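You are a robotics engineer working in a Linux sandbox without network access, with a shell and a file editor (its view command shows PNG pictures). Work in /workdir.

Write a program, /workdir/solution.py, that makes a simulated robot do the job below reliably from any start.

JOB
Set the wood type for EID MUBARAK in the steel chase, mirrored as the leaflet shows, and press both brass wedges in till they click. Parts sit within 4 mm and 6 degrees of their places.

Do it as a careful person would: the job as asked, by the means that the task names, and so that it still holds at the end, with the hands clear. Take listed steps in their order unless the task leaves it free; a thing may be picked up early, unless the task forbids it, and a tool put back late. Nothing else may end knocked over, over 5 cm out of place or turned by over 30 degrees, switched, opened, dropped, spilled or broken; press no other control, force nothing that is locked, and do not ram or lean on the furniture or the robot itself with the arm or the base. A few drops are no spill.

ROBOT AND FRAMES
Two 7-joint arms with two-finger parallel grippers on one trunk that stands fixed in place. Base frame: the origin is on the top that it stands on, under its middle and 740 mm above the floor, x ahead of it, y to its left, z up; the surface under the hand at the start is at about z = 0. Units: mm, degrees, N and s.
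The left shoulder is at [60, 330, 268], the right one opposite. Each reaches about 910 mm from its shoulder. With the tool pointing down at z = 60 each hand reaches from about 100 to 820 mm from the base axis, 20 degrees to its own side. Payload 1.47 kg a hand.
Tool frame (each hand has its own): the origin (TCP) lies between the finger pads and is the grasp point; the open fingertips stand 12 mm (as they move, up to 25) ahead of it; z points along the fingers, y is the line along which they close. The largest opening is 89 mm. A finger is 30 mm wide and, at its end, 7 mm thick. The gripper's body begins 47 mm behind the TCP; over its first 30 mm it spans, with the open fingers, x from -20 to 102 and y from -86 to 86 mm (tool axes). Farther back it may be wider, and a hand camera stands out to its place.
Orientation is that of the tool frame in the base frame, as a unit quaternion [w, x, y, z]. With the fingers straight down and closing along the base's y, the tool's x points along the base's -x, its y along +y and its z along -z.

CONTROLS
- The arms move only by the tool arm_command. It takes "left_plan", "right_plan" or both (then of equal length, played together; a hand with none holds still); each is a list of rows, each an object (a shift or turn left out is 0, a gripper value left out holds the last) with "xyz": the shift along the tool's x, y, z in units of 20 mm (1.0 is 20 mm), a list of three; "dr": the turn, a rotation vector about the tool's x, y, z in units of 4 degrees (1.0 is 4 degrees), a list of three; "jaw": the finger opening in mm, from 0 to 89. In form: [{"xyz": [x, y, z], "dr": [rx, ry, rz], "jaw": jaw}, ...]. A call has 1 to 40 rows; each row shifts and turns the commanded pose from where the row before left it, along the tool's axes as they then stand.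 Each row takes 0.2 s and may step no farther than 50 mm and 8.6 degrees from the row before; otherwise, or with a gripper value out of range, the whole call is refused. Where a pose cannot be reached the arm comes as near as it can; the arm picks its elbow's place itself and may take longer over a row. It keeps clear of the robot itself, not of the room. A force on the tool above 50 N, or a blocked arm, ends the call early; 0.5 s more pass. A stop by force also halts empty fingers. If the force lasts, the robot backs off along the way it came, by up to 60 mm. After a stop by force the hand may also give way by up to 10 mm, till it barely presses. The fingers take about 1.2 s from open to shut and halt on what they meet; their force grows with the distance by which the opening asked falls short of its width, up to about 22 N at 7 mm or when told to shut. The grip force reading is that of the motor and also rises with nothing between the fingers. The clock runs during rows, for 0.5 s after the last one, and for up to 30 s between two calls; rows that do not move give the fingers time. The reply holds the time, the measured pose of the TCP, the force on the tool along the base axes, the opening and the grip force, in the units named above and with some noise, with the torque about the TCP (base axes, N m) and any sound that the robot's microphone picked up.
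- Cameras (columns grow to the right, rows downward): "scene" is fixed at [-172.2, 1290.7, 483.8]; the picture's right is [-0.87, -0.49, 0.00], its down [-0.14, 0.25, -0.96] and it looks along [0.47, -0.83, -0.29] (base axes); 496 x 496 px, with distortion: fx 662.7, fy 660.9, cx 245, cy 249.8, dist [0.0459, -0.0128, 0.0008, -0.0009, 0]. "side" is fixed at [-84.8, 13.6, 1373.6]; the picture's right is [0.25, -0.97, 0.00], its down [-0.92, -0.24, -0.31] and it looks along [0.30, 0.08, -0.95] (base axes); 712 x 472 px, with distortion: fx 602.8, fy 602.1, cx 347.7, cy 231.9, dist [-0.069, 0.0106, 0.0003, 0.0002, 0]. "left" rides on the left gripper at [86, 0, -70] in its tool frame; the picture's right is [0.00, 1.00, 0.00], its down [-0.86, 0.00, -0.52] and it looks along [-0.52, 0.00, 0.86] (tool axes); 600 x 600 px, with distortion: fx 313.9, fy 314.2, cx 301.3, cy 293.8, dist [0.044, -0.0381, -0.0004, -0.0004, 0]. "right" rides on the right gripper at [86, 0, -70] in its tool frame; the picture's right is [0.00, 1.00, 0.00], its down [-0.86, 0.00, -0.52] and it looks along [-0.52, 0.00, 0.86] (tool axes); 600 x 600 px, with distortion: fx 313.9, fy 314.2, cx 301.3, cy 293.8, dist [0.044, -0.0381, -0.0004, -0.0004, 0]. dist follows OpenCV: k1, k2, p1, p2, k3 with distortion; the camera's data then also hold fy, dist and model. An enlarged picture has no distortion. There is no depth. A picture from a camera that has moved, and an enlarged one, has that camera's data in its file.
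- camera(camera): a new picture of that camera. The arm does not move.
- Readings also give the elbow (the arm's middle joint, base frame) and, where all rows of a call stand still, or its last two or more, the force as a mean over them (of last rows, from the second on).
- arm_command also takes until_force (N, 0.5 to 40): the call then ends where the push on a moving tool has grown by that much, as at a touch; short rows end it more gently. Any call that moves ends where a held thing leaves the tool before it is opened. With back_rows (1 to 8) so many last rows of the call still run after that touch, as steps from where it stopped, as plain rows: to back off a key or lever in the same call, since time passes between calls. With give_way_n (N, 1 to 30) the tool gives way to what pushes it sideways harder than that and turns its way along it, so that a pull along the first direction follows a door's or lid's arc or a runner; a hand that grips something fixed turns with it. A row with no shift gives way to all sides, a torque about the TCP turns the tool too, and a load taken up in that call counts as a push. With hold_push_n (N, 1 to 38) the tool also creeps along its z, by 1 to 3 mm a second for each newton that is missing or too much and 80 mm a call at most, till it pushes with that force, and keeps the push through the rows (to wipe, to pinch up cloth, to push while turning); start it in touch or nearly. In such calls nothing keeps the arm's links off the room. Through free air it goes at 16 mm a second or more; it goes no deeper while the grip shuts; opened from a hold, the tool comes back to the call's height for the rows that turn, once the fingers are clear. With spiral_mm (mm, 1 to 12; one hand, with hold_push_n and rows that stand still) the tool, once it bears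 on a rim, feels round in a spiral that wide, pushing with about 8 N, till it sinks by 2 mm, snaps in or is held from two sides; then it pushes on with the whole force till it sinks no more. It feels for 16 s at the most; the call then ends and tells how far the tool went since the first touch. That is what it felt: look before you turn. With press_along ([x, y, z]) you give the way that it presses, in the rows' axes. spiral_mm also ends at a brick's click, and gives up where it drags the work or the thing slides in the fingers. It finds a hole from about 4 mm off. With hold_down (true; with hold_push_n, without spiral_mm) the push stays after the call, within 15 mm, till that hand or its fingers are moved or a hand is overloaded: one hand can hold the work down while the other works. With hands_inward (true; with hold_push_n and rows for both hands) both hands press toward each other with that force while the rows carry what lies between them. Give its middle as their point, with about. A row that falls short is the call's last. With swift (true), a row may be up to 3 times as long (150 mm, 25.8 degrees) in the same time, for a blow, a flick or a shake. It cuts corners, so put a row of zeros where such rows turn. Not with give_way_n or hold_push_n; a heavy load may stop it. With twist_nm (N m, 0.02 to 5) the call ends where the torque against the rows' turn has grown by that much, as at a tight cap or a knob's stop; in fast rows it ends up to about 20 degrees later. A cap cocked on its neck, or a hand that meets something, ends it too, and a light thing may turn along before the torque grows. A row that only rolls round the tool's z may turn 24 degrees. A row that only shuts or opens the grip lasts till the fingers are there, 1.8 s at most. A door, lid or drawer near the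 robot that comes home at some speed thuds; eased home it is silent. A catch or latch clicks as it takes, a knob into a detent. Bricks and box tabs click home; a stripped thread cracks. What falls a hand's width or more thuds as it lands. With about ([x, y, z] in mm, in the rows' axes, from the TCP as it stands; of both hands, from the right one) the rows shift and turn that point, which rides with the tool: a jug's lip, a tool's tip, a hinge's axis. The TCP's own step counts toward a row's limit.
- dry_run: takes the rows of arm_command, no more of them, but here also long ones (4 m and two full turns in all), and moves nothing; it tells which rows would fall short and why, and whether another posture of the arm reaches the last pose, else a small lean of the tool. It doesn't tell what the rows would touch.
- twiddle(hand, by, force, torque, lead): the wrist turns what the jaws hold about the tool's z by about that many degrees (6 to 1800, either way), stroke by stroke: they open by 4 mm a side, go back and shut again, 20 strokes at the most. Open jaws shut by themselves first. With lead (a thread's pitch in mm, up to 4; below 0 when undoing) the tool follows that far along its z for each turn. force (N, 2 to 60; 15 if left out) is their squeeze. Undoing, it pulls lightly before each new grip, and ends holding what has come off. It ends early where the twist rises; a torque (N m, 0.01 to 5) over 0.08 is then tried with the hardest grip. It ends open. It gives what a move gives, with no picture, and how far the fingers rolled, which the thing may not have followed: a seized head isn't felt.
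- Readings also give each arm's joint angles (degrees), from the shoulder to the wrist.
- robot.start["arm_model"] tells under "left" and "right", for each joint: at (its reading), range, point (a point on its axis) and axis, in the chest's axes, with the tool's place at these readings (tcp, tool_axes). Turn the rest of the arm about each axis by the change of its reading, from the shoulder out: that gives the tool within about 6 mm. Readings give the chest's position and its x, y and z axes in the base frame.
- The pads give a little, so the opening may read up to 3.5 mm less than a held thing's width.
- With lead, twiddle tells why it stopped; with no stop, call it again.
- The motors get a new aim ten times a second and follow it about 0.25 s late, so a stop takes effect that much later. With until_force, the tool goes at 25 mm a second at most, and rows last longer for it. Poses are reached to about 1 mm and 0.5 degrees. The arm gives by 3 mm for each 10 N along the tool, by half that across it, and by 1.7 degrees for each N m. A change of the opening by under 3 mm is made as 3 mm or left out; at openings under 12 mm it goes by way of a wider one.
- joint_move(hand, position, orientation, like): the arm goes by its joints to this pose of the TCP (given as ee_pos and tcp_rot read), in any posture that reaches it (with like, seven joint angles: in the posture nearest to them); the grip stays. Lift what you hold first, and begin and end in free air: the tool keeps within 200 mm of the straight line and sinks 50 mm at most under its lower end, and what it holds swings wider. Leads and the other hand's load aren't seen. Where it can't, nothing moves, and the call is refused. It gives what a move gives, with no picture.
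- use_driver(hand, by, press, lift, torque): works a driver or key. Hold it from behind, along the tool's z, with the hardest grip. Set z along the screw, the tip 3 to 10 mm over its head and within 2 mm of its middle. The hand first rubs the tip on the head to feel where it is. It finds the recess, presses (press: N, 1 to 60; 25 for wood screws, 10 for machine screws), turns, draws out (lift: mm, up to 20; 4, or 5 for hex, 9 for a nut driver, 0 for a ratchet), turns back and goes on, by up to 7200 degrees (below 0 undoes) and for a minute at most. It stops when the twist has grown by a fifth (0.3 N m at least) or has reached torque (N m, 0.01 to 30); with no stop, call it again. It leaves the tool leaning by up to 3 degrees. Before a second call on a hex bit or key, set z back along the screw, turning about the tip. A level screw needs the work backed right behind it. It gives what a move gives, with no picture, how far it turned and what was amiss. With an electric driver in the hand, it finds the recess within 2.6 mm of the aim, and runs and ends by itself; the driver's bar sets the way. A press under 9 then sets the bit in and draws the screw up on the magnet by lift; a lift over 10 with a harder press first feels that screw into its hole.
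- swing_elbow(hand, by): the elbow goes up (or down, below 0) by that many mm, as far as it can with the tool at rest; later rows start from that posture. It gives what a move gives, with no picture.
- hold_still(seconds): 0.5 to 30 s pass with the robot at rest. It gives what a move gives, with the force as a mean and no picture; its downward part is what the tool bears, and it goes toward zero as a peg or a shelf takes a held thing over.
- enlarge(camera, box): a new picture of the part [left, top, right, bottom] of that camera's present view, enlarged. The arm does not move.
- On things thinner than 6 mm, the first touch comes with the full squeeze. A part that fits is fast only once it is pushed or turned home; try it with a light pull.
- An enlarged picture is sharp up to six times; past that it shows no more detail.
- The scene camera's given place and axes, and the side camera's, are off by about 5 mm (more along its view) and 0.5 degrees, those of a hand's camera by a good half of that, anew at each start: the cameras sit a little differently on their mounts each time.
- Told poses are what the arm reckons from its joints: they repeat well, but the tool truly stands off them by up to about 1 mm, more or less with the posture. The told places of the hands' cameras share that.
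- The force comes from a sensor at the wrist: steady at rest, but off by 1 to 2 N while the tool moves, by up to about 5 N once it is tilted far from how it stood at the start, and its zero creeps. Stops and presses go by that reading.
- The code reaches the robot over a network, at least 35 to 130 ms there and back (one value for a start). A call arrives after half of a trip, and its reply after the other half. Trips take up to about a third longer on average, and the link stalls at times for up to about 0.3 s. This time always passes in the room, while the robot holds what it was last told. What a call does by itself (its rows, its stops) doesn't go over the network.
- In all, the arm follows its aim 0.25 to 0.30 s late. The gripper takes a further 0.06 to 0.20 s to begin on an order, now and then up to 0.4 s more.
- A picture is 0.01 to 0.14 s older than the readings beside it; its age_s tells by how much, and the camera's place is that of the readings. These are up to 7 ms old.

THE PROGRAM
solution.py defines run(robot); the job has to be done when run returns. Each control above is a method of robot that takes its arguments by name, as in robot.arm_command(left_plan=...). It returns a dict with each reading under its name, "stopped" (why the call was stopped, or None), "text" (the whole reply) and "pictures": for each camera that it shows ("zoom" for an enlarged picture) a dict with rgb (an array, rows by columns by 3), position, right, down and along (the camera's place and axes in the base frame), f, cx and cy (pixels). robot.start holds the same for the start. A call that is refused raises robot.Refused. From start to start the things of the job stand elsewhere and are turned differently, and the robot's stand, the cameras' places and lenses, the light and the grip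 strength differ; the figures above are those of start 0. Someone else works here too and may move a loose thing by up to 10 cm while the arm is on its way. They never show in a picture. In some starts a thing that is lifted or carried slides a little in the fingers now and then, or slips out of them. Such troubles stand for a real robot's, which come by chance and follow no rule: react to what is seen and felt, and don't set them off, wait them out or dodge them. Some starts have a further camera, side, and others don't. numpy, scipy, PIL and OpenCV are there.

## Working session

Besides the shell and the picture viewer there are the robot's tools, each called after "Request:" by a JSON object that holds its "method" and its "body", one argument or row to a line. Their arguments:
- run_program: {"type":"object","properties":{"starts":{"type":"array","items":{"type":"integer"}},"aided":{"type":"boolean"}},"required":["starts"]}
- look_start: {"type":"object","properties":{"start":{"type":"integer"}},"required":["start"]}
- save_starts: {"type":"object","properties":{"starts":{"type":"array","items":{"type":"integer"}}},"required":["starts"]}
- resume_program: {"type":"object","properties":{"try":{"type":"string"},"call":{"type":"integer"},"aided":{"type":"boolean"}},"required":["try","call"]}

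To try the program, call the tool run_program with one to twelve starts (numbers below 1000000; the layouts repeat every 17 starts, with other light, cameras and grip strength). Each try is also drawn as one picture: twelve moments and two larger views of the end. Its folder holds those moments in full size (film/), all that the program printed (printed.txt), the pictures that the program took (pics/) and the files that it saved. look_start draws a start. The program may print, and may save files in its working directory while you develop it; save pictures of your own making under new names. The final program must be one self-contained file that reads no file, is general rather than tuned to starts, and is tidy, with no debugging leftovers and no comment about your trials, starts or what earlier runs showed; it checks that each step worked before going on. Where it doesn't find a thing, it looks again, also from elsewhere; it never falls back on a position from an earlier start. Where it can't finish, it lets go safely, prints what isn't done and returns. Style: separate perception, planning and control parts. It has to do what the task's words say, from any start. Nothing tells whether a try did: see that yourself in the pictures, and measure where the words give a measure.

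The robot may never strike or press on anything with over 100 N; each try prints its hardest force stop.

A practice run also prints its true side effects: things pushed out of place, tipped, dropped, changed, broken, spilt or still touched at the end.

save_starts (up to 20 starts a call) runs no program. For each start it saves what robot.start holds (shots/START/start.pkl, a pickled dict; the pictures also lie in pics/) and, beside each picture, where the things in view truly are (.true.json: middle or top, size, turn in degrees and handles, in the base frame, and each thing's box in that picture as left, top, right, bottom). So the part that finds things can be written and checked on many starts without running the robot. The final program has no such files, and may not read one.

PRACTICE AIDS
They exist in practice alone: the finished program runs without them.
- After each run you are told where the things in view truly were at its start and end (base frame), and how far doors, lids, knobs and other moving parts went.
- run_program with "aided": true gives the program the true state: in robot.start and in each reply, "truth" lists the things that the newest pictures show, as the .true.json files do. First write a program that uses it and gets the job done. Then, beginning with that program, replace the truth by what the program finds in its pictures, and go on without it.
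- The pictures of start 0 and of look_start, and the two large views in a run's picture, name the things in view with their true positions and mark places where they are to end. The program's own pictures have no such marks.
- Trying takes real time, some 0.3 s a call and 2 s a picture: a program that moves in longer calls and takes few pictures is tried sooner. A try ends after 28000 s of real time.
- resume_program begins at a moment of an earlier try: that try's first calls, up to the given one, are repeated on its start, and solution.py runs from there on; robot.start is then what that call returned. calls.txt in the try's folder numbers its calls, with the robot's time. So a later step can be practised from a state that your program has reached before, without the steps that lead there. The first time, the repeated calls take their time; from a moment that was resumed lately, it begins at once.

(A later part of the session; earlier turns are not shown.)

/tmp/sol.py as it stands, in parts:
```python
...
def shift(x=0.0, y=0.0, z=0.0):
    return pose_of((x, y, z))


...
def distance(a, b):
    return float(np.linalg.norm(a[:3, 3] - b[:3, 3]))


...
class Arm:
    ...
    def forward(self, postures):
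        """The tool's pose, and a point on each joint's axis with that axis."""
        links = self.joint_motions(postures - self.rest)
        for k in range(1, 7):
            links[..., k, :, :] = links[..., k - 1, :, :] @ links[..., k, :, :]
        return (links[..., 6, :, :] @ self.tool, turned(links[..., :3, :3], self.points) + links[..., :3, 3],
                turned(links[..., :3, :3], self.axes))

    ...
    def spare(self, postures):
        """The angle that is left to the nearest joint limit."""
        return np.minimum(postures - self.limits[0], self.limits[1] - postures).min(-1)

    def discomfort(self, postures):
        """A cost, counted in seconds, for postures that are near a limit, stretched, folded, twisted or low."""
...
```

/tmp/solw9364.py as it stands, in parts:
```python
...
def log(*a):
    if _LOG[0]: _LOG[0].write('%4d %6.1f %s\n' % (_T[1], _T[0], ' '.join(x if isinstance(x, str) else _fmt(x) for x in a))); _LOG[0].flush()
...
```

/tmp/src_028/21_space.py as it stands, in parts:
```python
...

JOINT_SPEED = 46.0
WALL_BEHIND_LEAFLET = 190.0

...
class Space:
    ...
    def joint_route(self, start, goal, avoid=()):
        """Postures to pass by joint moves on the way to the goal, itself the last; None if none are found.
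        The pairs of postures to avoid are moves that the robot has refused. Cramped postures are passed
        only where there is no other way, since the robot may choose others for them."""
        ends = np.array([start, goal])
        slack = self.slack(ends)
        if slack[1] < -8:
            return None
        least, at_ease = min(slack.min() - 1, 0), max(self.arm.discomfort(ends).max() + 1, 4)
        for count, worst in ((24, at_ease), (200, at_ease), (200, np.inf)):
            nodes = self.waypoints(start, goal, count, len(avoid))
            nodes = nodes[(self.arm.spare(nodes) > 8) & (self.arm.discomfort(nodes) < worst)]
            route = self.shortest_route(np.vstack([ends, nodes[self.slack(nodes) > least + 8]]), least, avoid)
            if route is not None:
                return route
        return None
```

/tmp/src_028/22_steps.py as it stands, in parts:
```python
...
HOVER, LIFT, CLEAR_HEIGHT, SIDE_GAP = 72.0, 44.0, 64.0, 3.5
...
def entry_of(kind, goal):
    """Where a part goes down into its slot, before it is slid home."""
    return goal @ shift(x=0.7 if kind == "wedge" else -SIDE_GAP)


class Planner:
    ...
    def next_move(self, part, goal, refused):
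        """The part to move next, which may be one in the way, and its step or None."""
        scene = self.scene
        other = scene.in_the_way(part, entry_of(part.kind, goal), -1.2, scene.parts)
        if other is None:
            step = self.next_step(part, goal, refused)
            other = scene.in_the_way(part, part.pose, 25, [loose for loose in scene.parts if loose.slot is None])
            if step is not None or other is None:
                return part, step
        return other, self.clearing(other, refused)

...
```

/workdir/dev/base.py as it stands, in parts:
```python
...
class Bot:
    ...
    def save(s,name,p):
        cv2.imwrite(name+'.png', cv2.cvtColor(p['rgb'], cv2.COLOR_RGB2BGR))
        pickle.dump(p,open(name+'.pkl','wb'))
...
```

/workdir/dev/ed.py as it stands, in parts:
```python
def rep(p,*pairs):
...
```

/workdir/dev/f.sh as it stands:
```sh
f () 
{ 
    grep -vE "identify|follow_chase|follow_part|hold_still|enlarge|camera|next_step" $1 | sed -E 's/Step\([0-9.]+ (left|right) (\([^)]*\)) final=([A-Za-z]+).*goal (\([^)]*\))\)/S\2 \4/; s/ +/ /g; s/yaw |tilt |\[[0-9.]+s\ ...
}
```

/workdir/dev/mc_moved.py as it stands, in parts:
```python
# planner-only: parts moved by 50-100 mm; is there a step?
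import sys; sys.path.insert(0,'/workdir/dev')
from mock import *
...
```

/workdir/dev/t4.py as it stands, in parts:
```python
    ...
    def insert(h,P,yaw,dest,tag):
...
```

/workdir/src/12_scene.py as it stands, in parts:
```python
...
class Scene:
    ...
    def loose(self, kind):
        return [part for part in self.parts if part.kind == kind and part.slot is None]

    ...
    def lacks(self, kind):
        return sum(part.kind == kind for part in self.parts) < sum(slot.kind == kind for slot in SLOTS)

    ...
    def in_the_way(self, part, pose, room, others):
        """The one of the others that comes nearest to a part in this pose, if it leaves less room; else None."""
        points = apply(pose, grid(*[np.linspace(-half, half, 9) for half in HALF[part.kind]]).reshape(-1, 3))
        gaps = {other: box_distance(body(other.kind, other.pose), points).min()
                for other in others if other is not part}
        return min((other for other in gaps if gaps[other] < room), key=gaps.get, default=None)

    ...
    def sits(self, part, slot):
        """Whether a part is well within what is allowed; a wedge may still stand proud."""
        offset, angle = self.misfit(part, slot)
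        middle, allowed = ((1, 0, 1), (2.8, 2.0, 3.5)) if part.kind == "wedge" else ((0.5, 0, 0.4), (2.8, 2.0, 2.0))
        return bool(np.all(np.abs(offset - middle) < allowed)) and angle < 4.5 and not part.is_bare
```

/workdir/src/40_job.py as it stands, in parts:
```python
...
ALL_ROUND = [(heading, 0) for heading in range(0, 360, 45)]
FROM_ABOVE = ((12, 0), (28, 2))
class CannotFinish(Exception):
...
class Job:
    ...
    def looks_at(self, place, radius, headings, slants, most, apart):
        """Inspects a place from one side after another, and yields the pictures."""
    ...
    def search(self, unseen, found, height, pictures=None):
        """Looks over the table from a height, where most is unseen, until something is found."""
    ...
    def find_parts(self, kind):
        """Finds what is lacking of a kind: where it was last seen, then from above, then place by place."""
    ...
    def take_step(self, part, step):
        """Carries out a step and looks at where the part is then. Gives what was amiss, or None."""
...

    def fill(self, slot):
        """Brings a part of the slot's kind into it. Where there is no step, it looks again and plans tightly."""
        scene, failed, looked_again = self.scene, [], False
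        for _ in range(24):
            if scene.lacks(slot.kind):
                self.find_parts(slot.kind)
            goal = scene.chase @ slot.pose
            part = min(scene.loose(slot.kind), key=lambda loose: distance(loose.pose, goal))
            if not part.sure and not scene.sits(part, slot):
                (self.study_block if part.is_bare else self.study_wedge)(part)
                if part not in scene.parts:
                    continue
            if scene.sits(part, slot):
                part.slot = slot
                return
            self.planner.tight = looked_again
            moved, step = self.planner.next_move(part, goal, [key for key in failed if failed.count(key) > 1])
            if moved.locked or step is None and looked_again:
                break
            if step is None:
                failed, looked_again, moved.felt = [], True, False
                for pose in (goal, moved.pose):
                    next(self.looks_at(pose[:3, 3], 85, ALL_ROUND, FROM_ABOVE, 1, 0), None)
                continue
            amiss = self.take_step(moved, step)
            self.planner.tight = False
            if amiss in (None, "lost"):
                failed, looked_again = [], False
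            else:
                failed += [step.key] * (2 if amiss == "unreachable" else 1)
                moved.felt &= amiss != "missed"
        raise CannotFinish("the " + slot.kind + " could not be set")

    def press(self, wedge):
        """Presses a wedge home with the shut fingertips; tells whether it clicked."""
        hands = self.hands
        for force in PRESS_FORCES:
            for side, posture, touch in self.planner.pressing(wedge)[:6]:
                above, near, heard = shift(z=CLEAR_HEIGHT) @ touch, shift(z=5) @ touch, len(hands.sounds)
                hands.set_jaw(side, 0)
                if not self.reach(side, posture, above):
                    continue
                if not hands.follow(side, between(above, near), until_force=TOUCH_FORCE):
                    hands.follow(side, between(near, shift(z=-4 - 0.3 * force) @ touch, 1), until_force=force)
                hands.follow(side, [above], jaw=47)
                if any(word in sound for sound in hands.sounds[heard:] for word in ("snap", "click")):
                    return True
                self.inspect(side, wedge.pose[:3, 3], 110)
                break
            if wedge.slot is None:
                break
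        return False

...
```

```bash
cd /workdir; grep -n "^def body" -A8 src/*.py; source dev/f.sh; f runs/030_start71/log.txt 144 157 150 | cut -c1-150; grep -c "in_the_way" runs/030_start71/log.txt; for r in 024 027 029 030; do for d in runs/${r}_start*; do python3 - $d <<'E'
import sys,re
L=open(sys.argv[1]+'/log.txt').read().split('\n'); cur=None; out=[]
for l in L:
    m=re.search(r'> fill slot:(\w+)',l)
    if m: cur=m.group(1)
    m=re.search(r'(\d+) .*> take_step (\w+)',l)
    if m and m.group(2)!=cur: out.append('%s:%s for %s'%(l.split()[0],m.group(2),cur))
if out: print(sys.argv[1],out)
E
done; done
```

```text
src/11_finding.py:199:def body(kind, pose):
src/11_finding.py-200-    return Box(pose, HALF[kind])
src/11_finding.py-201-
src/11_finding.py-202-
src/11_finding.py-203-def lowest(kind, pose):
src/11_finding.py-204-    return (apply(pose, WEDGE_CORNERS) if kind == "wedge" else corners(body(kind, pose)))[:, 2].min()
src/11_finding.py-205-
src/11_finding.py-206-
src/11_finding.py-207-def level(pose, axis):
 145 199.4 < follow_held pic star(356.3 43.4 61.1 -87.1 0.4) (356.0 49.9 89.1 92.2 165.1) => True  
 146 202.9 . arm left n=13 [356.1, 51.4, 45.4] o=33.8 F [-0.5, -0.2, 0.3] q [98, 10, -53, 147, 50, 23, 91] 
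 146 202.9 < work_in S(1, 345, 0) (356.1 41.0 17.0 -87.6 0.3) 44.89 1.00   
 147 204.5 . arm left n=5 [356.3, 47.1, 46.2] o=33.8 F [0.7, 0.4, 0.6] q [98, 10, -53, 147, 50, 23, 92] 
 147 204.5 < lower star(356.1 39.5 16.9 -87.6 0.3) S(1, 345, 0) (356.1 41.0 17.0 -87.6 0.3) (355.9 50.5 44.9 91.8 165.0) => True  
 147 204.5 < put star(356.1 39.5 16.9 -87.6 0.3) S(1, 345, 0) (356.1 41.0 17.0 -87.6 0.3) => True  
 148 205.6 . arm left n=1 jaw=41.8 [356.4, 47.0, 46.2] o=42.1 F [-0.6, -0.2, 0.2] q [98, 10, -53, 146, 50, 24, 92] 
 149 206.8 . arm left n=3 [356.8, 46.9, 110.2] o=42.1 F [-0.8, 0.0, 0.2] q [97, -10, -57, 148, 6, 27, 126] 
 151 208.0 < misfit I(358.6 -9.4 16.7 -87.5 0.7) slot:I => [[0.2, 0.6, 0.3] 0.54]  
 151 208.0 < misfit D(357.2 11.0 17.1 -87.9 0.4) slot:D => [[-0.4, 0.0, 0.5] 0.61]  
 151 208.0 < misfit crescent(360.6 -53.6 16.7 -87.6 0.8) slot:crescent => [[-0.1, 0.7, 0.5] 0.59]  
 151 208.0 < misfit E(359.4 -26.3 17.4 -87.5 0.2) slot:E => [[-0.6, 0.7, 1.1] 0.33]  
 151 208.0 < take_step star(356.1 41.5 16.5 -87.5 0.4) S(1, 345, 0) (356.1 41.0 17.0 -87.6 0.3)   
 151 208.0 < misfit star(356.1 41.5 16.5 -87.5 0.4) slot:star => [[-1.1, 0.2, -0.2] 0.22]  
 151 208.0 < fill slot:star   
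 151 208.0 > check list5
 152 210.1 . joi left n=0 [345.3, -22.3, 143.9] o=42.1 F [-0.5, 0.2, 0.5] q [91, 6, -36, 126, -12, 52, 108] 
 152 210.1 < travel left [95.2, 6.4, -39.4, 125.9, -11.2, 52.1, 108.0] (344.4 -23.1 143.8 45.0 166.8) => True  
 154 211.3 < misfit I(358.2 -8.6 16.9 -87.6 0.6) slot:I => [[0.3, 0.3, 0.3] 0.54]  
 154 211.3 < misfit star(355.5 42.7 16.5 -87.5 0.1) slot:star => [[-1.4, -0.1, -0.2] 0.28]  
 154 211.3 < misfit D(356.8 11.6 17.4 -87.5 0.4) slot:D => [[-0.1, -0.2, 0.7] 0.58]  
 154 211.3 < misfit E(359.2 -26.3 17.5 -87.4 0.1) slot:E => [[0.2, 0.5, 0.9] 0.21]  
 155 213.4 . joi left n=0 [315.1, -75.9, 145.6] o=42.1 F [-0.2, -0.5, 0.4] q [85, 16, -27, 111, 2, 64, 148] 
 155 213.4 < travel left [84.4, 15.7, -26.1, 111.7, 1.2, 63.7, 148.0] (314.9 -75.9 146.1 90.0 168.8) => True  
 157 214.6 < misfit I(358.2 -8.5 16.6 -87.5 0.8) slot:I => [[0.5, 0.5, 0.3] 0.55]  
 157 214.6 < misfit star(355.7 42.9 16.2 -87.6 0.0) slot:star => [[-1.3, 0.3, -0.2] 0.35]  
 157 214.6 < misfit D(356.7 11.7 17.1 -87.5 0.1) slot:D => [[0.1, -0.1, 0.7] 0.29]  
 157 214.6 < misfit crescent(360.2 -52.9 16.8 -87.3 0.1) slot:crescent => [[0.3, 0.5, 0.5] 0.41]  
 157 214.6 < misfit E(358.9 -26.4 17.1 -87.4 0.0) slot:E => [[0.6, 0.4, 0.8] 0.28]  
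 157 214.6 < check list5 => True  
 157 214.6 > fill slot:wedge
 157 214.6 < misfit wedge(458.5 -51.0 7.5 -174.8 90.0) slot:wedge => [[121.4, 98.9, -7.3] 90.20]  
 157 214.6 < clearing star(355.7 42.9 16.2 -87.6 0.0) [] => S(1, 15, 0) (176.0 80.0 11.5 -87.6 0.0)  
 157 214.6 > take_step star(355.7 42.9 16.2 -87.6 0.0) S(1, 15, 0) (176.0 80.0 11.5 -87.6 0.0)
0
runs/024_start35 ['145:star for wedge', '209:wedge for star']
runs/027_start52 ['184:E for I', '219:I for E']
runs/029_start63 ['125:star for wedge', '176:wedge for star']
runs/029_start65 ['252:U for M']
runs/030_start71 ['157:star for wedge', '208:wedge for star']
```

```bash
cd /workdir; grep -h "\. joi" runs/0{27,29,30}_start*/log.txt | sed -E 's/.*n=0 +\[([^]]*)\].*/\1/' | awk -F', ' '{z=int($3/20)*20; c[z]++} END{for(k in c) print k, c[k]}' | sort -n | head -8; grep -H "\. joi" runs/0{24,27,29,30}_start*/log.txt | sed -E 's/log.txt: *([0-9]+).*n=0 +\[([^]]*)\].*/ \1, \2/' | awk -F', ' '$4<62' | head -20; python3 - <<'E'
from PIL import Image
import glob
ims=[Image.open(f).convert('RGB') for s in (0,2,7,8,12,14) for f in glob.glob('/workdir/shots/%d/pics/*scene.png'%s)]
W=Image.new('RGB',(1488,992))
for k,i in enumerate(ims): W.paste(i.resize((496,496)),(496*(k%3),496*(k//3)))
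W.save('/tmp/a.png')
E
```

```text
20 1
40 2
60 31
80 106
100 604
120 146
140 115
160 42
runs/027_start49/ 337, 217.5, -155.8, 60.0
runs/029_start59/ 295, 428.3, 462.6, 60.0
runs/029_start64/ 418, 194.0, 105.1, 61.7
runs/030_start65/ 391, 164.6, 645.4, 51.1
runs/030_start70/ 44, 424.0, -454.9, 38.9
runs/030_start70/ 47, 248.8, -195.6, 46.4
runs/030_start76/ 252, 428.7, 465.2, 60.5
```

View /tmp/a.png

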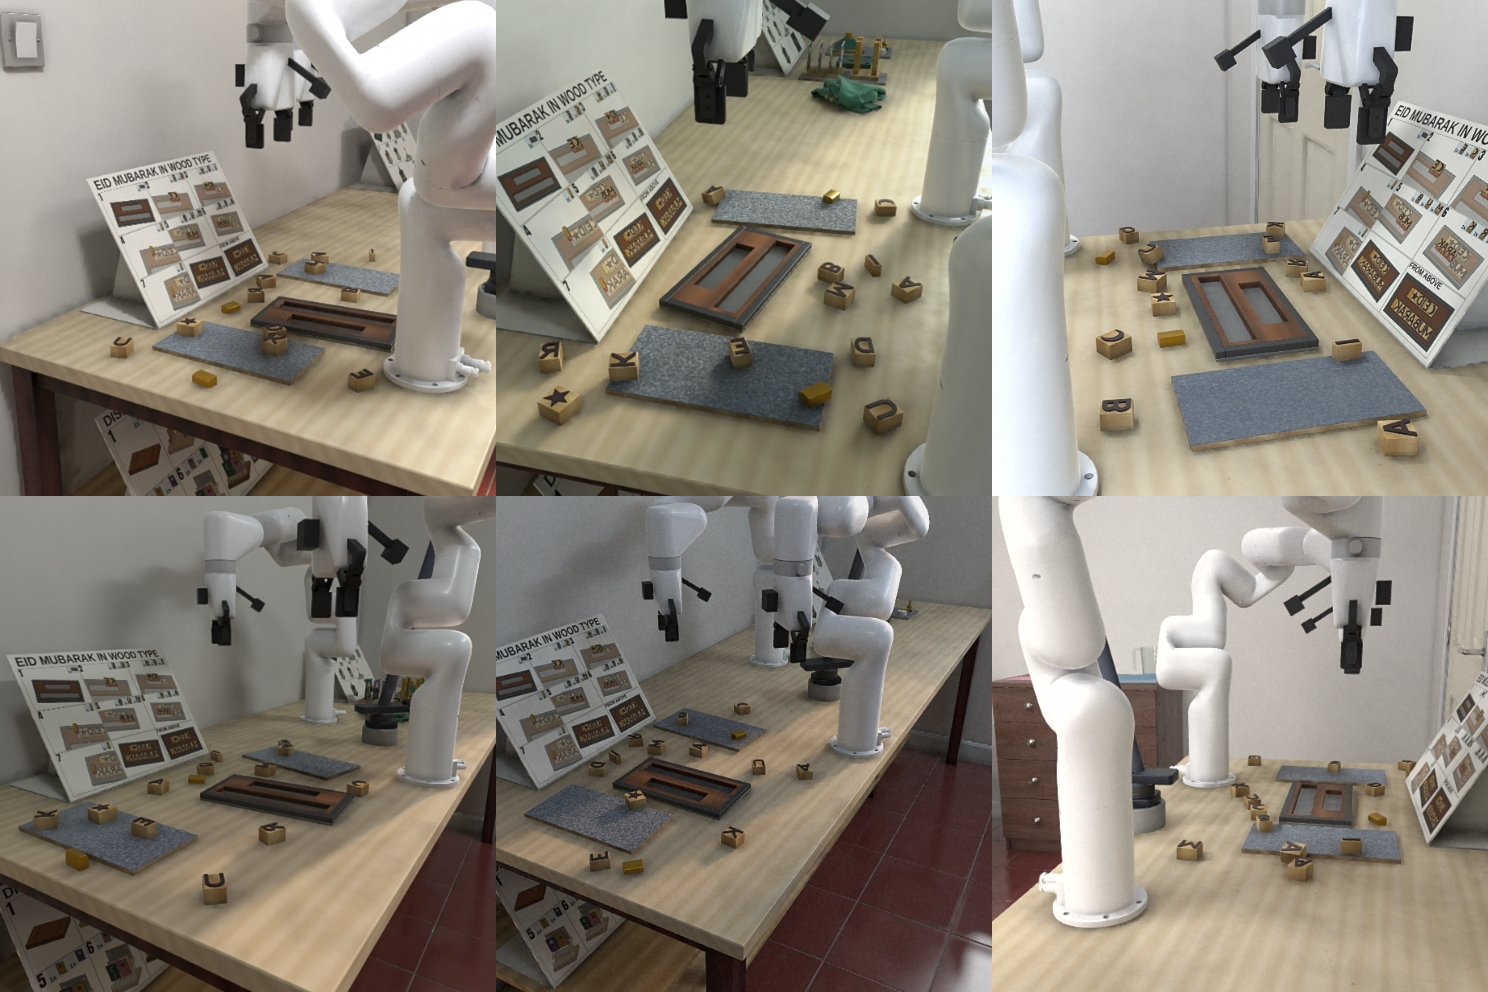

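```bash
cd /workdir; cat > /tmp/e.py <<'E'
import sys; sys.path.insert(0,'/workdir/dev')
from ed import rep
rep('21_space.py',
'''            nodes = nodes[(self.arm.spare(nodes) > 8) & (self.arm.discomfort(nodes) < worst)]
''','''            is_high = self.arm.forward(nodes)[0][:, 2, 3] > TRAVEL_HEIGHT
            nodes = nodes[is_high & (self.arm.spare(nodes) > 8) & (self.arm.discomfort(nodes) < worst)]
''',
'''JOINT_SPEED = 46.0
''','''JOINT_SPEED, TRAVEL_HEIGHT = 46.0, 90.0
''')
rep('22_steps.py',
'''    return goal @ shift(x=0.7 if kind == "wedge" else -SIDE_GAP)''','''    return goal @ shift(x=0.4 if kind == "wedge" else -SIDE_GAP)''',
'''        other = scene.in_the_way(part, entry_of(part.kind, goal), -1.2, scene.parts)
''','''        overlap = 2.8 if part.kind == "wedge" else 1.2
        other = scene.in_the_way(part, entry_of(part.kind, goal), -overlap, scene.parts)
''')
rep('40_job.py',
('''    def fill(self, slot):''','''    def press('''),
'''    def fill(self, slot):
        """Brings a part of the slot's kind into it, or takes a set part out that is in its way.
        It looks again before it does that, and where there is no step; then it plans tightly."""
        scene, failed, looked_again = self.scene, [], False
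        for _ in range(24):
            if scene.lacks(slot.kind):
                self.find_parts(slot.kind)
            goal = scene.chase @ slot.pose
            part = min(scene.loose(slot.kind), key=lambda loose: distance(loose.pose, goal))
            if not part.sure and not scene.sits(part, slot):
                (self.study_block if part.is_bare else self.study_wedge)(part)
                if part not in scene.parts:
                    continue
            if scene.sits(part, slot):
                part.slot = slot
                return
            self.planner.tight = looked_again
            moved, step = self.planner.next_move(part, goal, [key for key in failed if failed.count(key) > 1])
            was_set = moved.slot is not None
            if (step is None or was_set) and not looked_again:
                failed, looked_again, part.felt, moved.felt = [], True, False, False
                for pose in (goal, moved.pose):
                    next(self.looks_at(pose[:3, 3], 85, ALL_ROUND, FROM_ABOVE, 1, 0), None)
                continue
            if step is None or moved.locked:
                break
            amiss = self.take_step(moved, step)
            self.planner.tight = False
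            if amiss not in (None, "lost"):
                failed += [step.key] * (2 if amiss == "unreachable" else 1)
                moved.felt &= amiss != "missed"
            elif was_set:
                return
            else:
                failed, looked_again = [], False
        raise CannotFinish("the " + slot.kind + " could not be set")

''')
E
python3 /tmp/e.py; sed -n '/def in_the_way/,/def misfit/p' src/12_scene.py
```

```text
    def in_the_way(self, part, pose, room, others):
        """The one of the others that comes nearest to a part in this pose, if it leaves less room; else None."""
        points = apply(pose, grid(*[np.linspace(-half, half, 9) for half in HALF[part.kind]]).reshape(-1, 3))
        gaps = {other: box_distance(body(other.kind, other.pose), points).min()
                for other in others if other is not part}
        return min((other for other in gaps if gaps[other] < room), key=gaps.get, default=None)

    def misfit(self, part, slot):
```

```bash
cd /workdir && wc -l src/*.py && cat src/40_job.py
```

```text
   174 src/00_head.py
   315 src/10_perception.py
   413 src/11_finding.py
   296 src/12_scene.py
   171 src/20_arm.py
   190 src/21_space.py
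   285 src/22_steps.py
   123 src/30_control.py
   547 src/40_job.py
  2514 total


# ======================================================================================
# The job
# ======================================================================================

SLIDE_FORCE, TOUCH_FORCE, FEELING_FORCE, EASING_FORCE, PRESS_FORCES = 5.0, 6.0, 8.0, 14.0, (30.0, 39.0)
RELEASE_ROOM = 8.0
ALL_ROUND = [(heading, 0) for heading in range(0, 360, 45)]
FROM_ABOVE = ((12, 0), (28, 2))


class CannotFinish(Exception):
    pass


class Job:
    def __init__(self, robot):
        self.start = robot.start
        self.hands = Hands(robot)
        self.scene = Scene()
        self.planner = Planner(robot.start, self.scene, self.hands.postures)
        self.doubted, self.in_view = [], []

    # ---- Getting about ----

    def travel(self, side, posture, pose=None, load=None):
        """Takes an arm to a posture by joint moves, or by rows where those are refused; tells whether it did."""
        hands, avoid = self.hands, []
        for _ in range(10):
            space = self.planner.space(side, hands.opening(side), load=load)
            route = space.joint_route(hands.postures[side], posture, avoid)
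            if route is None:
                return False
            for via in route:
                before, last = hands.postures[side], np.array_equal(via, posture)
                aim = pose if last and pose is not None else space.arm.forward(via)[0]
                stop = hands.joint_move(side, aim, via)
                if stop == "refused":
                    poses = space.tool_way(before, via)
                    trouble = "no way" if poses is None else hands.shortfall(side, poses)
                    if last and "no clear posture" in trouble:
                        return False
                    if trouble:
                        avoid.append(np.array([before, via]))
                        break
                    stop = hands.follow(side, [*poses[:-1], aim])
                if stop or last:
                    return not stop
                if np.abs(hands.postures[side] - via).max() > 10:
                    break
        return False

    def park(self, side):
        return self.planner.is_parked(side) or self.travel(side, self.planner.parking(side))

    def reach(self, side, posture, pose):
        """Brings an empty hand to a pose, with the other arm out of its way."""
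        self.park(SIDES[1 - SIDES.index(side)])
        if np.abs(self.hands.postures[side] - posture).max() < 20:
            poses = between(self.hands.aims[side], pose)
            if self.planner.space(side, self.hands.opening(side)).hand_slack(poses).min() > 3:
                if not self.hands.follow(side, poses):
                    return True
        return self.travel(side, posture, pose)

    def reach_any(self, poses, costs):
        """Brings a hand to one of the poses; gives its side and the pose's index, or None."""
        tried = set()
        for side, posture, k in self.planner.look(poses, costs):
            if len(tried) < 8 and (side, k) not in tried:
                tried.add((side, k))
                if self.reach(side, posture, poses[k]):
                    return side, k
        return None

    def carry(self, side, part, above, put):
        """Takes a held part to the pose above its place, level where the arm can."""
        hands, width = self.hands, self.hands.opening(side)
        load = body(part.kind, inverse(hands.aims[side]) @ part.pose)
        space = self.planner.space(side, width, load=load)
        cost, poses = space.level_route(hands.postures[side], hands.aims[side], above, between(above, put))
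        if cost < 20 and not hands.shortfall(side, [*poses, put]):
            arrived = not hands.follow(side, poses)
        else:
            higher = shift(z=25) @ above
            _, postures, costs = space.stances(put, between(put, higher))
            costs = costs + self.planner.effort(side, postures)
            tries = (hands.holds(side, width) and self.travel(side, posture, higher, load)
                     for posture in postures[np.argsort(costs)[:3]])
            arrived = (not hands.follow(side, lift_of(hands.aims[side], 25)) and any(tries)
                       and not hands.follow(side, [above]))
        part.pose = hands.aims[side] @ load.pose
        return arrived

    # ---- Looking ----

    def well_seen(self, picture, steepest=50.0):
        arms, postures = self.planner.arms, self.hands.postures
        balls = [np.vstack([arms[side].column, arms[side].balls(postures[side])]) for side in SIDES]
        balls += [b for side in SIDES for b in [placed_balls(self.hands.tool(side), BODY_BALLS)]
                  if np.linalg.norm(b[:, :3] - picture.eye, axis=1).min() > 30]
        return self.scene.well_seen(picture, np.vstack([MAST_BALLS, *balls]), steepest)

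    def inspect(self, side, place, radius=85.0):
        """Takes a sharp picture round a place and brings the scene up to date with it."""
        scene, picture = self.scene, self.hands.picture(side, place, radius)
        sees_chase = scene.follow_chase(picture)
        self.in_view = scene.take_in(picture, self.well_seen(picture, 62))
        for part in self.in_view:
            if sees_chase and part.slot and not scene.sits(part, part.slot):
                part.slot = None
        return picture

    def looks_at(self, place, radius, headings, slants, most, apart):
        """Inspects a place from one side after another, and yields the pictures."""
        tried = []
        while len(tried) < most:
            poses, costs = slanted_views(place, headings, slants, self.hands.mounts["left"], tried, apart)
            choice = self.reach_any(poses, costs) if poses else None
            if choice is None:
                return
            picture = self.inspect(choice[0], place, radius)
            tried.append(picture.eye)
            yield picture

    def scan(self, side, picture):
        """Looks closer at what may be unknown parts in a wide picture; gives the cells that it covers."""
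        scene, mask = self.scene, self.well_seen(picture)
        scene.follow_chase(picture, search=True)
        left, misses = mask.copy(), 0
        while misses < 2 and not scene.is_complete():
            spots = scene.unknown_spots(picture, left)
            if not spots:
                break
            count, place = len(scene.parts), spots[0][1]
            self.inspect(side, place)
            left &= np.linalg.norm((TABLE - place)[..., :2], axis=-1) > 30
            misses += len(scene.parts) <= count
        return mask

    def search(self, unseen, found, height, pictures=None):
        """Looks over the table from a height, where most is unseen, until something is found."""
        unseen, tried = unseen.copy(), []
        enough = 0.015 * unseen.sum()
        while not found() and unseen.sum() > enough and len(tried) < 12:
            poses, costs = survey_poses(unseen, height, self.hands.mounts["left"], tried)
            choice = self.reach_any(poses, costs) if poses else None
            if choice is None:
                break
            tried.append(poses[choice[1]])
            picture = self.hands.picture(choice[0])
            unseen[self.scan(choice[0], picture)] = 0
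            if pictures is not None:
                pictures.append(picture)
        return found()

    def likely_cells(self, near=None):
        """Weights for where on the table to look first: round a place, else before the leaflet."""
        shoulders = [arm.shoulder for arm in self.planner.arms.values()]
        reach = np.min([np.linalg.norm((TABLE - shoulder)[..., :2], axis=-1) for shoulder in shoulders], 0)
        cells = self.scene.open_table() & (reach > 75) & (reach < 800) & (np.linalg.norm(TABLE, axis=-1) > 80)
        if near is not None:
            return cells * (np.linalg.norm((TABLE - near)[..., :2], axis=-1) < 150) * 1.0
        x, y, _ = np.moveaxis(apply(inverse(self.scene.leaflet), TABLE), -1, 0)
        return cells * (TABLE[..., 0] > 60) * (np.abs(x) < 470) * (y > -470) * (y < 130) * 1.0

    def find_leaflet(self):
        """Calibrates the hands' cameras and finds the leaflet, raising and tilting the hands if need be."""
        hands, shots = self.hands, self.start["pictures"]
        fixed = [Picture(shot) for name, shot in shots.items() if name not in SIDES]
        taken = {side: [shots[side]] for side in SIDES}
        pictures = []
        for tilt, yaw in ((0, 0), (22, 0), (0, 35), (0, -70)):
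            for side in SIDES:
                if tilt or yaw:
                    place, axes = hands.aims[side][:3, 3], pose_of(axes=hands.aims[side][:3, :3])
                    hands.follow(side, [flat(*place + 2 * tilt * Z, yaw) @ axes @ turn(Y, -tilt)])
                    taken[side].append(hands.shoot(side))
                hands.calibrate(side, taken[side])
                pictures.append(hands.as_picture(side, taken[side][-1]))
            self.scene.leaflet = find_leaflet(fixed + pictures)
            if self.scene.leaflet is not None:
                return pictures
        raise CannotFinish("the leaflet was not found")

    def survey(self):
        scene = self.scene
        pictures = self.find_leaflet()
        unseen = self.likely_cells()
        for side, picture in zip(SIDES, pictures[-2:]):
            unseen[self.scan(side, picture)] = 0
        self.search(unseen, lambda: False, 370, pictures)
        if not self.find(lambda: scene.chase is not None):
            raise CannotFinish("the chase was not found")
        pose, matches = refine_leaflet(pictures, scene.leaflet)
        if matches.max() > 0.5:
            scene.leaflet = pose
        scene.boards = find_boards(pictures, scene.open_table() & ~scene.over_chase(TABLE, 4))

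    def find(self, found, near=None):
        """Searches near a place first, then all over the table and from lower down."""
        if found() or near is not None and self.search(self.likely_cells(near), found, 260):
            return True
        return any(self.search(self.likely_cells(), found, height) for height in (330, 250))

    def look_round(self, kind, near, most):
        """Looks at a place from several sides for what is lacking of a kind, however it may lie."""
        scene, pictures = self.scene, []
        for picture in self.looks_at(near * (1, 1, 0) + 15 * Z, 125, ALL_ROUND, ((40, 0), (25, 3)), most, 110):
            pictures.append(picture)
            if scene.lacks(kind) and kind != "wedge":
                scene.find_tumbled(picture, kind, near, 108)
                if scene.lacks(kind) and len(pictures) > 1:
                    scene.find_bare(pictures, kind, near)
            if not scene.lacks(kind):
                return True
        return False

    def find_parts(self, kind):
        """Finds what is lacking of a kind: where it was last seen, then from above, then place by place."""
        scene, near = self.scene, self.scene.last_seen.get(kind)
        if near is not None and self.look_round(kind, near, 6) or self.find(lambda: not scene.lacks(kind), near):
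            return
        places = TABLE[::20, ::20][self.likely_cells()[::20, ::20] > 0]
        far = np.linalg.norm(places - (scene.chase[:3, 3] if near is None else near), axis=1)
        if not any(self.look_round(kind, place, 3) for place in places[np.argsort(far)]):
            raise CannotFinish("the " + kind + " was not found")

    def study_block(self, block):
        """Looks at a bare block's sides until its glyph is seen."""
        edge = block.pose[:2, np.abs(block.pose[2, :3]).argmin()]
        headings = [(np.degrees(np.arctan2(edge[1], edge[0])) + side + askew, abs(askew) / 12)
                    for side in (0, 90, 180, 270) for askew in (0, 20, -20)]
        pictures = []
        for picture in self.looks_at(block.pose[:3, 3], 55, headings, ((42, 0), (30, 2)), 4, 120):
            pictures.append(picture)
            if block in self.scene.parts:
                self.scene.find_glyph(pictures, block)
            if block.sure or block not in self.scene.parts:
                return

    def study_wedge(self, wedge):
        """Looks along a wedge's length until it is sure which end is the tapered one."""
        length = np.degrees(np.arctan2(wedge.pose[1, 1], wedge.pose[0, 1]))
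        headings = [(length + end + askew, abs(askew) / 12) for end in (0, 180) for askew in (0, 25, -25)]
        for picture in self.looks_at(wedge.pose[:3, 3], 55, headings, ((38, 0), (28, 1)), 3, 70):
            if wedge in self.scene.parts:
                self.scene.find_taper(picture, wedge)
            if wedge.sure or wedge not in self.scene.parts:
                return

    def check(self, slots):
        """Looks at the blocks in these slots from above; tells whether they all sit. Those that are in
        none of several views are given up."""
        unseen = [part for part in map(self.scene.in_slot, slots) if part and part.kind != "wedge"]
        middle = np.mean([part.pose[:3, 3] for part in unseen], 0)
        for _ in self.looks_at(middle, 125, ALL_ROUND, FROM_ABOVE, 4, 70):
            unseen = [part for part in unseen if part in self.scene.parts and part not in self.in_view]
            if not unseen:
                break
        for part in unseen:
            self.scene.forget(part)
        return all(self.scene.in_slot(slot) for slot in slots)

    # ---- Moving a part ----

    def pick(self, part, step):
        """Looks at a part from above it, grips and lifts it. Gives None when it holds it, else what was amiss."""
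        hands, side, grasp = self.hands, step.side, step.grasp
        expected = part.pose
        if not self.reach(side, step.posture, approach_of(expected @ grasp.pose)[-1]):
            return "unreachable"
        self.inspect(side, expected[:3, 3])
        if part not in self.scene.parts or distance(part.pose, expected) > 9 or angle_between(part.pose, expected) > 9:
            return "elsewhere"
        pick = part.pose @ grasp.pose
        way_in = np.array([*approach_of(pick)[-2::-1], pick])
        if self.planner.space(side, grasp.opening, part).hand_slack(way_in).min() < -0.8:
            return "elsewhere"
        if hands.shortfall(side, [*way_in, *lift_of(pick)]):
            return "unreachable"
        if abs(hands.opening(side) - grasp.opening) > 2:
            hands.set_jaw(side, grasp.opening)
        amiss = "missed"
        if not hands.follow(side, way_in, until_force=TOUCH_FORCE) or distance(hands.tool(side), pick) < 2.5:
            hands.set_jaw(side, grasp.width - 10)
            if hands.holds(side, grasp.width):
                height = max(LIFT + CHASE_FLOOR - lowest(part.kind, part.pose), 20)
                gently = TOUCH_FORCE if self.scene.over_chase(pick[:3, 3], 10) else None
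                hands.follow(side, lift_of(hands.aims[side], height), until_force=gently)
                if hands.tool(side)[2, 3] > pick[2, 3] + 5 or not hands.holds(side, grasp.width):
                    part.pose, part.held, part.slot = hands.aims[side] @ inverse(grasp.pose), True, None
                    return None
                amiss = "fast"
            elif hands.opening(side) < grasp.width - 8:
                self.scene.forget(part)
            hands.set_jaw(side, grasp.opening)
        hands.follow(side, approach_of(hands.aims[side]))
        return amiss

    def put(self, part, step):
        """Takes a held part to the step's goal and lowers it there; tells whether it stands there."""
        hands, scene, side = self.hands, self.scene, step.side
        in_hand, goal_in_chase = inverse(step.grasp.pose), inverse(scene.chase) @ step.goal

        def entry():
            return (entry_of(part.kind, scene.chase @ goal_in_chase) if step.final else step.goal) @ inverse(in_hand)

        for _ in range(4):
            if not hands.holds(side, step.grasp.width) or not self.carry(side, part, shift(z=LIFT) @ entry(), entry()):
                return False
            picture = hands.picture(side)
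            tool = hands.tool(side)
            part.pose = tool @ in_hand
            is_new_wedge = step.final and part.kind == "wedge" and part not in self.doubted
            if is_new_wedge and hangs_upside_down(picture, part.pose, tool):
                part.sure = False
                self.doubted.append(part)
                return False
            if scene.follow_held(picture, part, tool):
                in_hand = inverse(tool) @ part.pose
            part.pose = hands.aims[side] @ in_hand
            if step.final and not scene.follow_chase(picture, search=True) and not self.find_chase_holding(side, part):
                return False
            above = shift(z=LIFT) @ entry()
            if distance(above, hands.aims[side]) < 10 and angle_between(above, hands.aims[side]) < 12:
                stands = self.lower(part, step, entry())
                if stands or not step.final or not hands.holds(side, step.grasp.width):
                    return stands
        return False

    def lower(self, part, step, entry):
        """Lowers a held part by feel and slides a block toward its neighbour.
        Tells whether it got down; if not, it is raised again."""
        hands, side = self.hands, step.side
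        in_hand = inverse(hands.aims[side]) @ part.pose
        near, bottom = shift(z=LIFT - 8) @ entry, shift(z=1.0 if step.final else -1.0) @ entry
        hands.follow(side, [near, *between(near, bottom, 3)], until_force=TOUCH_FORCE)
        if step.final:
            self.work_in(step, entry[2, 3], 3.0 if part.kind == "wedge" else 1.0)
        short = hands.tool(side)[2, 3] - entry[2, 3]
        if not step.final and short > 4:
            self.scene.bumps.append(step.goal[:3, 3])
        is_down = short < (5.5 if step.final else 11) and hands.holds(side, step.grasp.width)
        if not is_down:
            hands.follow(side, lift_of(hands.aims[side], max(LIFT - short, 1)))
        is_set = is_down and step.final and part.kind != "wedge"
        part.pose = (self.slide_home(side, entry) if is_set else hands.aims[side]) @ in_hand
        return is_down

    def slide_home(self, side, entry):
        """Slides a held block toward its neighbour, just clear of the floor.
        Gives the pose that the hand would have with the block on the floor."""
        hands, ahead = self.hands, self.scene.chase[:3, 0]
        if hands.is_pushing(side):
            hands.follow(side, [shift(z=1) @ hands.tool(side)])
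        start = shift(z=max(entry[2, 3] + 1 - hands.aims[side][2, 3], 0)) @ hands.aims[side]
        way = SIDE_GAP + 1 - (start - entry)[:3, 3] @ ahead
        hands.follow(side, between(start, shift(*way * ahead) @ start, 1), until_force=SLIDE_FORCE)
        return shift(z=entry[2, 3] - hands.aims[side][2, 3]) @ hands.aims[side]

    def work_in(self, step, home, proud):
        """Works a held part down that has met the slot's rim or a neighbour: straight on, else feeling
        round. The hand is to end so much proud of its home height."""
        hands, side = self.hands, step.side

        def is_short(least, most):
            return least < hands.tool(side)[2, 3] - home < most and hands.holds(side, step.grasp.width)

        for _ in range(2):
            if is_short(proud + 2, CHASE_TOP - CHASE_FLOOR + 2):
                bottom = shift(z=home + proud - hands.tool(side)[2, 3]) @ hands.aims[side]
                hands.follow(side, between(hands.aims[side], bottom, 0.7), until_force=EASING_FORCE)
            if is_short(6, 26):
                hands.feel_round(side, FEELING_FORCE, 3.5)

    def find_chase_holding(self, side, part):
        """Looks for the chase from higher up, with a part in the hand."""
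        hands = self.hands
        in_hand = inverse(hands.aims[side]) @ part.pose
        for _ in range(2):
            higher = lift_of(hands.aims[side], 90)
            if not self.planner.space(side).can_follow(hands.postures[side], higher) or hands.follow(side, higher):
                return False
            part.pose = hands.aims[side] @ in_hand
            if self.scene.follow_chase(hands.picture(side), search=True):
                return True
        return False

    def put_aside(self, part, step):
        """Brings a held part over a free spot, if it can, and lowers it as it hangs."""
        hands, side = self.hands, step.side
        in_hand, up = inverse(hands.aims[side]) @ part.pose, upper_axis(part.pose)
        for spot in self.planner.spots(part):
            put = shift(*spot[:2], np.abs(up) @ HALF[part.kind]) @ level(part.pose, up) @ inverse(in_hand)
            if not hands.holds(side, step.grasp.width):
                return
            is_free = self.planner.space(side, step.grasp.opening).hand_slack(put[None])[0] > 0
            if is_free and self.carry(side, part, shift(z=LIFT) @ put, put):
                break
        self.set_down(side, part)

    def set_down(self, side, part):
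        """Lowers a held part straight down until it touches."""
        start = self.hands.aims[side]
        bottom = shift(z=-1.5 - lowest(part.kind, part.pose)) @ start
        self.hands.follow(side, between(start, bottom, 5), until_force=TOUCH_FORCE)
        part.pose = self.hands.aims[side] @ inverse(start) @ part.pose

    def release(self, side, part):
        hands = self.hands
        part.held, part.felt = False, True
        hands.set_jaw(side, max(hands.opening(side), 20) + RELEASE_ROOM)
        way_up = lift_of(hands.aims[side], CLEAR_HEIGHT)
        is_free = self.planner.space(side, hands.opening(side)).hand_slack(way_up[-1:])[0] > 0
        hands.follow(side, way_up if is_free else lift_of(hands.aims[side]))

    def take_step(self, part, step):
        """Carries out a step and looks at where the part is then. Gives what was amiss, or None."""
        amiss = self.pick(part, step)
        if amiss:
            return amiss
        if not self.put(part, step):
            amiss = "unreachable"
            self.put_aside(part, step)
        if not self.hands.holds(step.side, step.grasp.width):
            amiss = "lost"
            self.scene.forget(part)
        self.release(step.side, part)
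        self.inspect(step.side, part.pose[:3, 3] * (1, 1, 0) + 15 * Z, 110)
        return amiss

    # ---- Filling the chase ----

    def fill(self, slot):
        """Brings a part of the slot's kind into it, or takes a set part out that is in its way.
        It looks again before it does that, and where there is no step; then it plans tightly."""
        scene, failed, looked_again = self.scene, [], False
        for _ in range(24):
            if scene.lacks(slot.kind):
                self.find_parts(slot.kind)
            goal = scene.chase @ slot.pose
            part = min(scene.loose(slot.kind), key=lambda loose: distance(loose.pose, goal))
            if not part.sure and not scene.sits(part, slot):
                (self.study_block if part.is_bare else self.study_wedge)(part)
                if part not in scene.parts:
                    continue
            if scene.sits(part, slot):
                part.slot = slot
                return
            self.planner.tight = looked_again
            moved, step = self.planner.next_move(part, goal, [key for key in failed if failed.count(key) > 1])
            was_set = moved.slot is not None
            if (step is None or was_set) and not looked_again:
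                failed, looked_again, part.felt, moved.felt = [], True, False, False
                for pose in (goal, moved.pose):
                    next(self.looks_at(pose[:3, 3], 85, ALL_ROUND, FROM_ABOVE, 1, 0), None)
                continue
            if step is None or moved.locked:
                break
            amiss = self.take_step(moved, step)
            self.planner.tight = False
            if amiss not in (None, "lost"):
                failed += [step.key] * (2 if amiss == "unreachable" else 1)
                moved.felt &= amiss != "missed"
            elif was_set:
                return
            else:
                failed, looked_again = [], False
        raise CannotFinish("the " + slot.kind + " could not be set")

    def press(self, wedge):
        """Presses a wedge home with the shut fingertips; tells whether it clicked."""
        hands = self.hands
        for force in PRESS_FORCES:
            for side, posture, touch in self.planner.pressing(wedge)[:6]:
                above, near, heard = shift(z=CLEAR_HEIGHT) @ touch, shift(z=5) @ touch, len(hands.sounds)
                hands.set_jaw(side, 0)
                if not self.reach(side, posture, above):
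                    continue
                if not hands.follow(side, between(above, near), until_force=TOUCH_FORCE):
                    hands.follow(side, between(near, shift(z=-4 - 0.3 * force) @ touch, 1), until_force=force)
                hands.follow(side, [above], jaw=47)
                if any(word in sound for sound in hands.sounds[heard:] for word in ("snap", "click")):
                    return True
                self.inspect(side, wedge.pose[:3, 3], 110)
                break
            if wedge.slot is None:
                break
        return False

    def is_fast(self, wedge):
        """Tries with a light pull whether a wedge that did not click is fast. If not, it is taken out."""
        step = self.planner.clearing(wedge, ())
        if step is not None and self.take_step(wedge, step) == "fast":
            return True
        wedge.sure = False
        return False

    def set_line(self, line):
        """Sets a line's blocks in their order, checks them, and locks them with a wedge."""
        scene, slots = self.scene, [slot for slot in SLOTS if slot.line is line]
        for _ in range(3 * len(slots)):
            empty = [slot for slot in slots if scene.in_slot(slot) is None]
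            if not empty:
                wedge = scene.in_slot(slots[-1])
                if self.press(wedge) or wedge.slot and self.is_fast(wedge):
                    wedge.pose, wedge.slot, wedge.locked = scene.chase @ slots[-1].pose, slots[-1], True
                    return
            elif empty[0].kind != "wedge" or self.check(slots[:-1]):
                self.fill(empty[0])
        raise CannotFinish("a line could not be locked")

    def run(self):
        self.survey()
        for line in LINES:
            self.set_line(line)
        if not self.check(SLOTS):
            raise CannotFinish("not all blocks were seen in their places at the end")

    def let_go(self):
        """Sets down what a hand still holds, and takes the hands up and clear."""
        hands = self.hands
        for part in [part for part in self.scene.parts if part.held]:
            side = min(SIDES, key=lambda side: distance(hands.aims[side], part.pose))
            self.set_down(side, part)
            self.release(side, part)
        for side in SIDES:
            if hands.aims[side][2, 3] < 140:
                hands.follow(side, lift_of(hands.aims[side], 150 - hands.aims[side][2, 3]), until_force=20)

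    def report(self):
        missing = ", ".join(slot.kind for slot in SLOTS if self.scene.in_slot(slot) is None) or "nothing"
        locked = sum(part.locked for part in self.scene.parts)
        return "not in its place: %s; wedges pressed home: %d of %d" % (missing, locked, len(LINES))


def run(robot):
    job = Job(robot)
    try:
        job.run()
        print("Done: the type is set and both wedges are pressed home.")
    except (CannotFinish, robot.Refused) as reason:
        print("Not finished: %s (%s)." % (reason, job.report()))
    finally:
        job.let_go()
```

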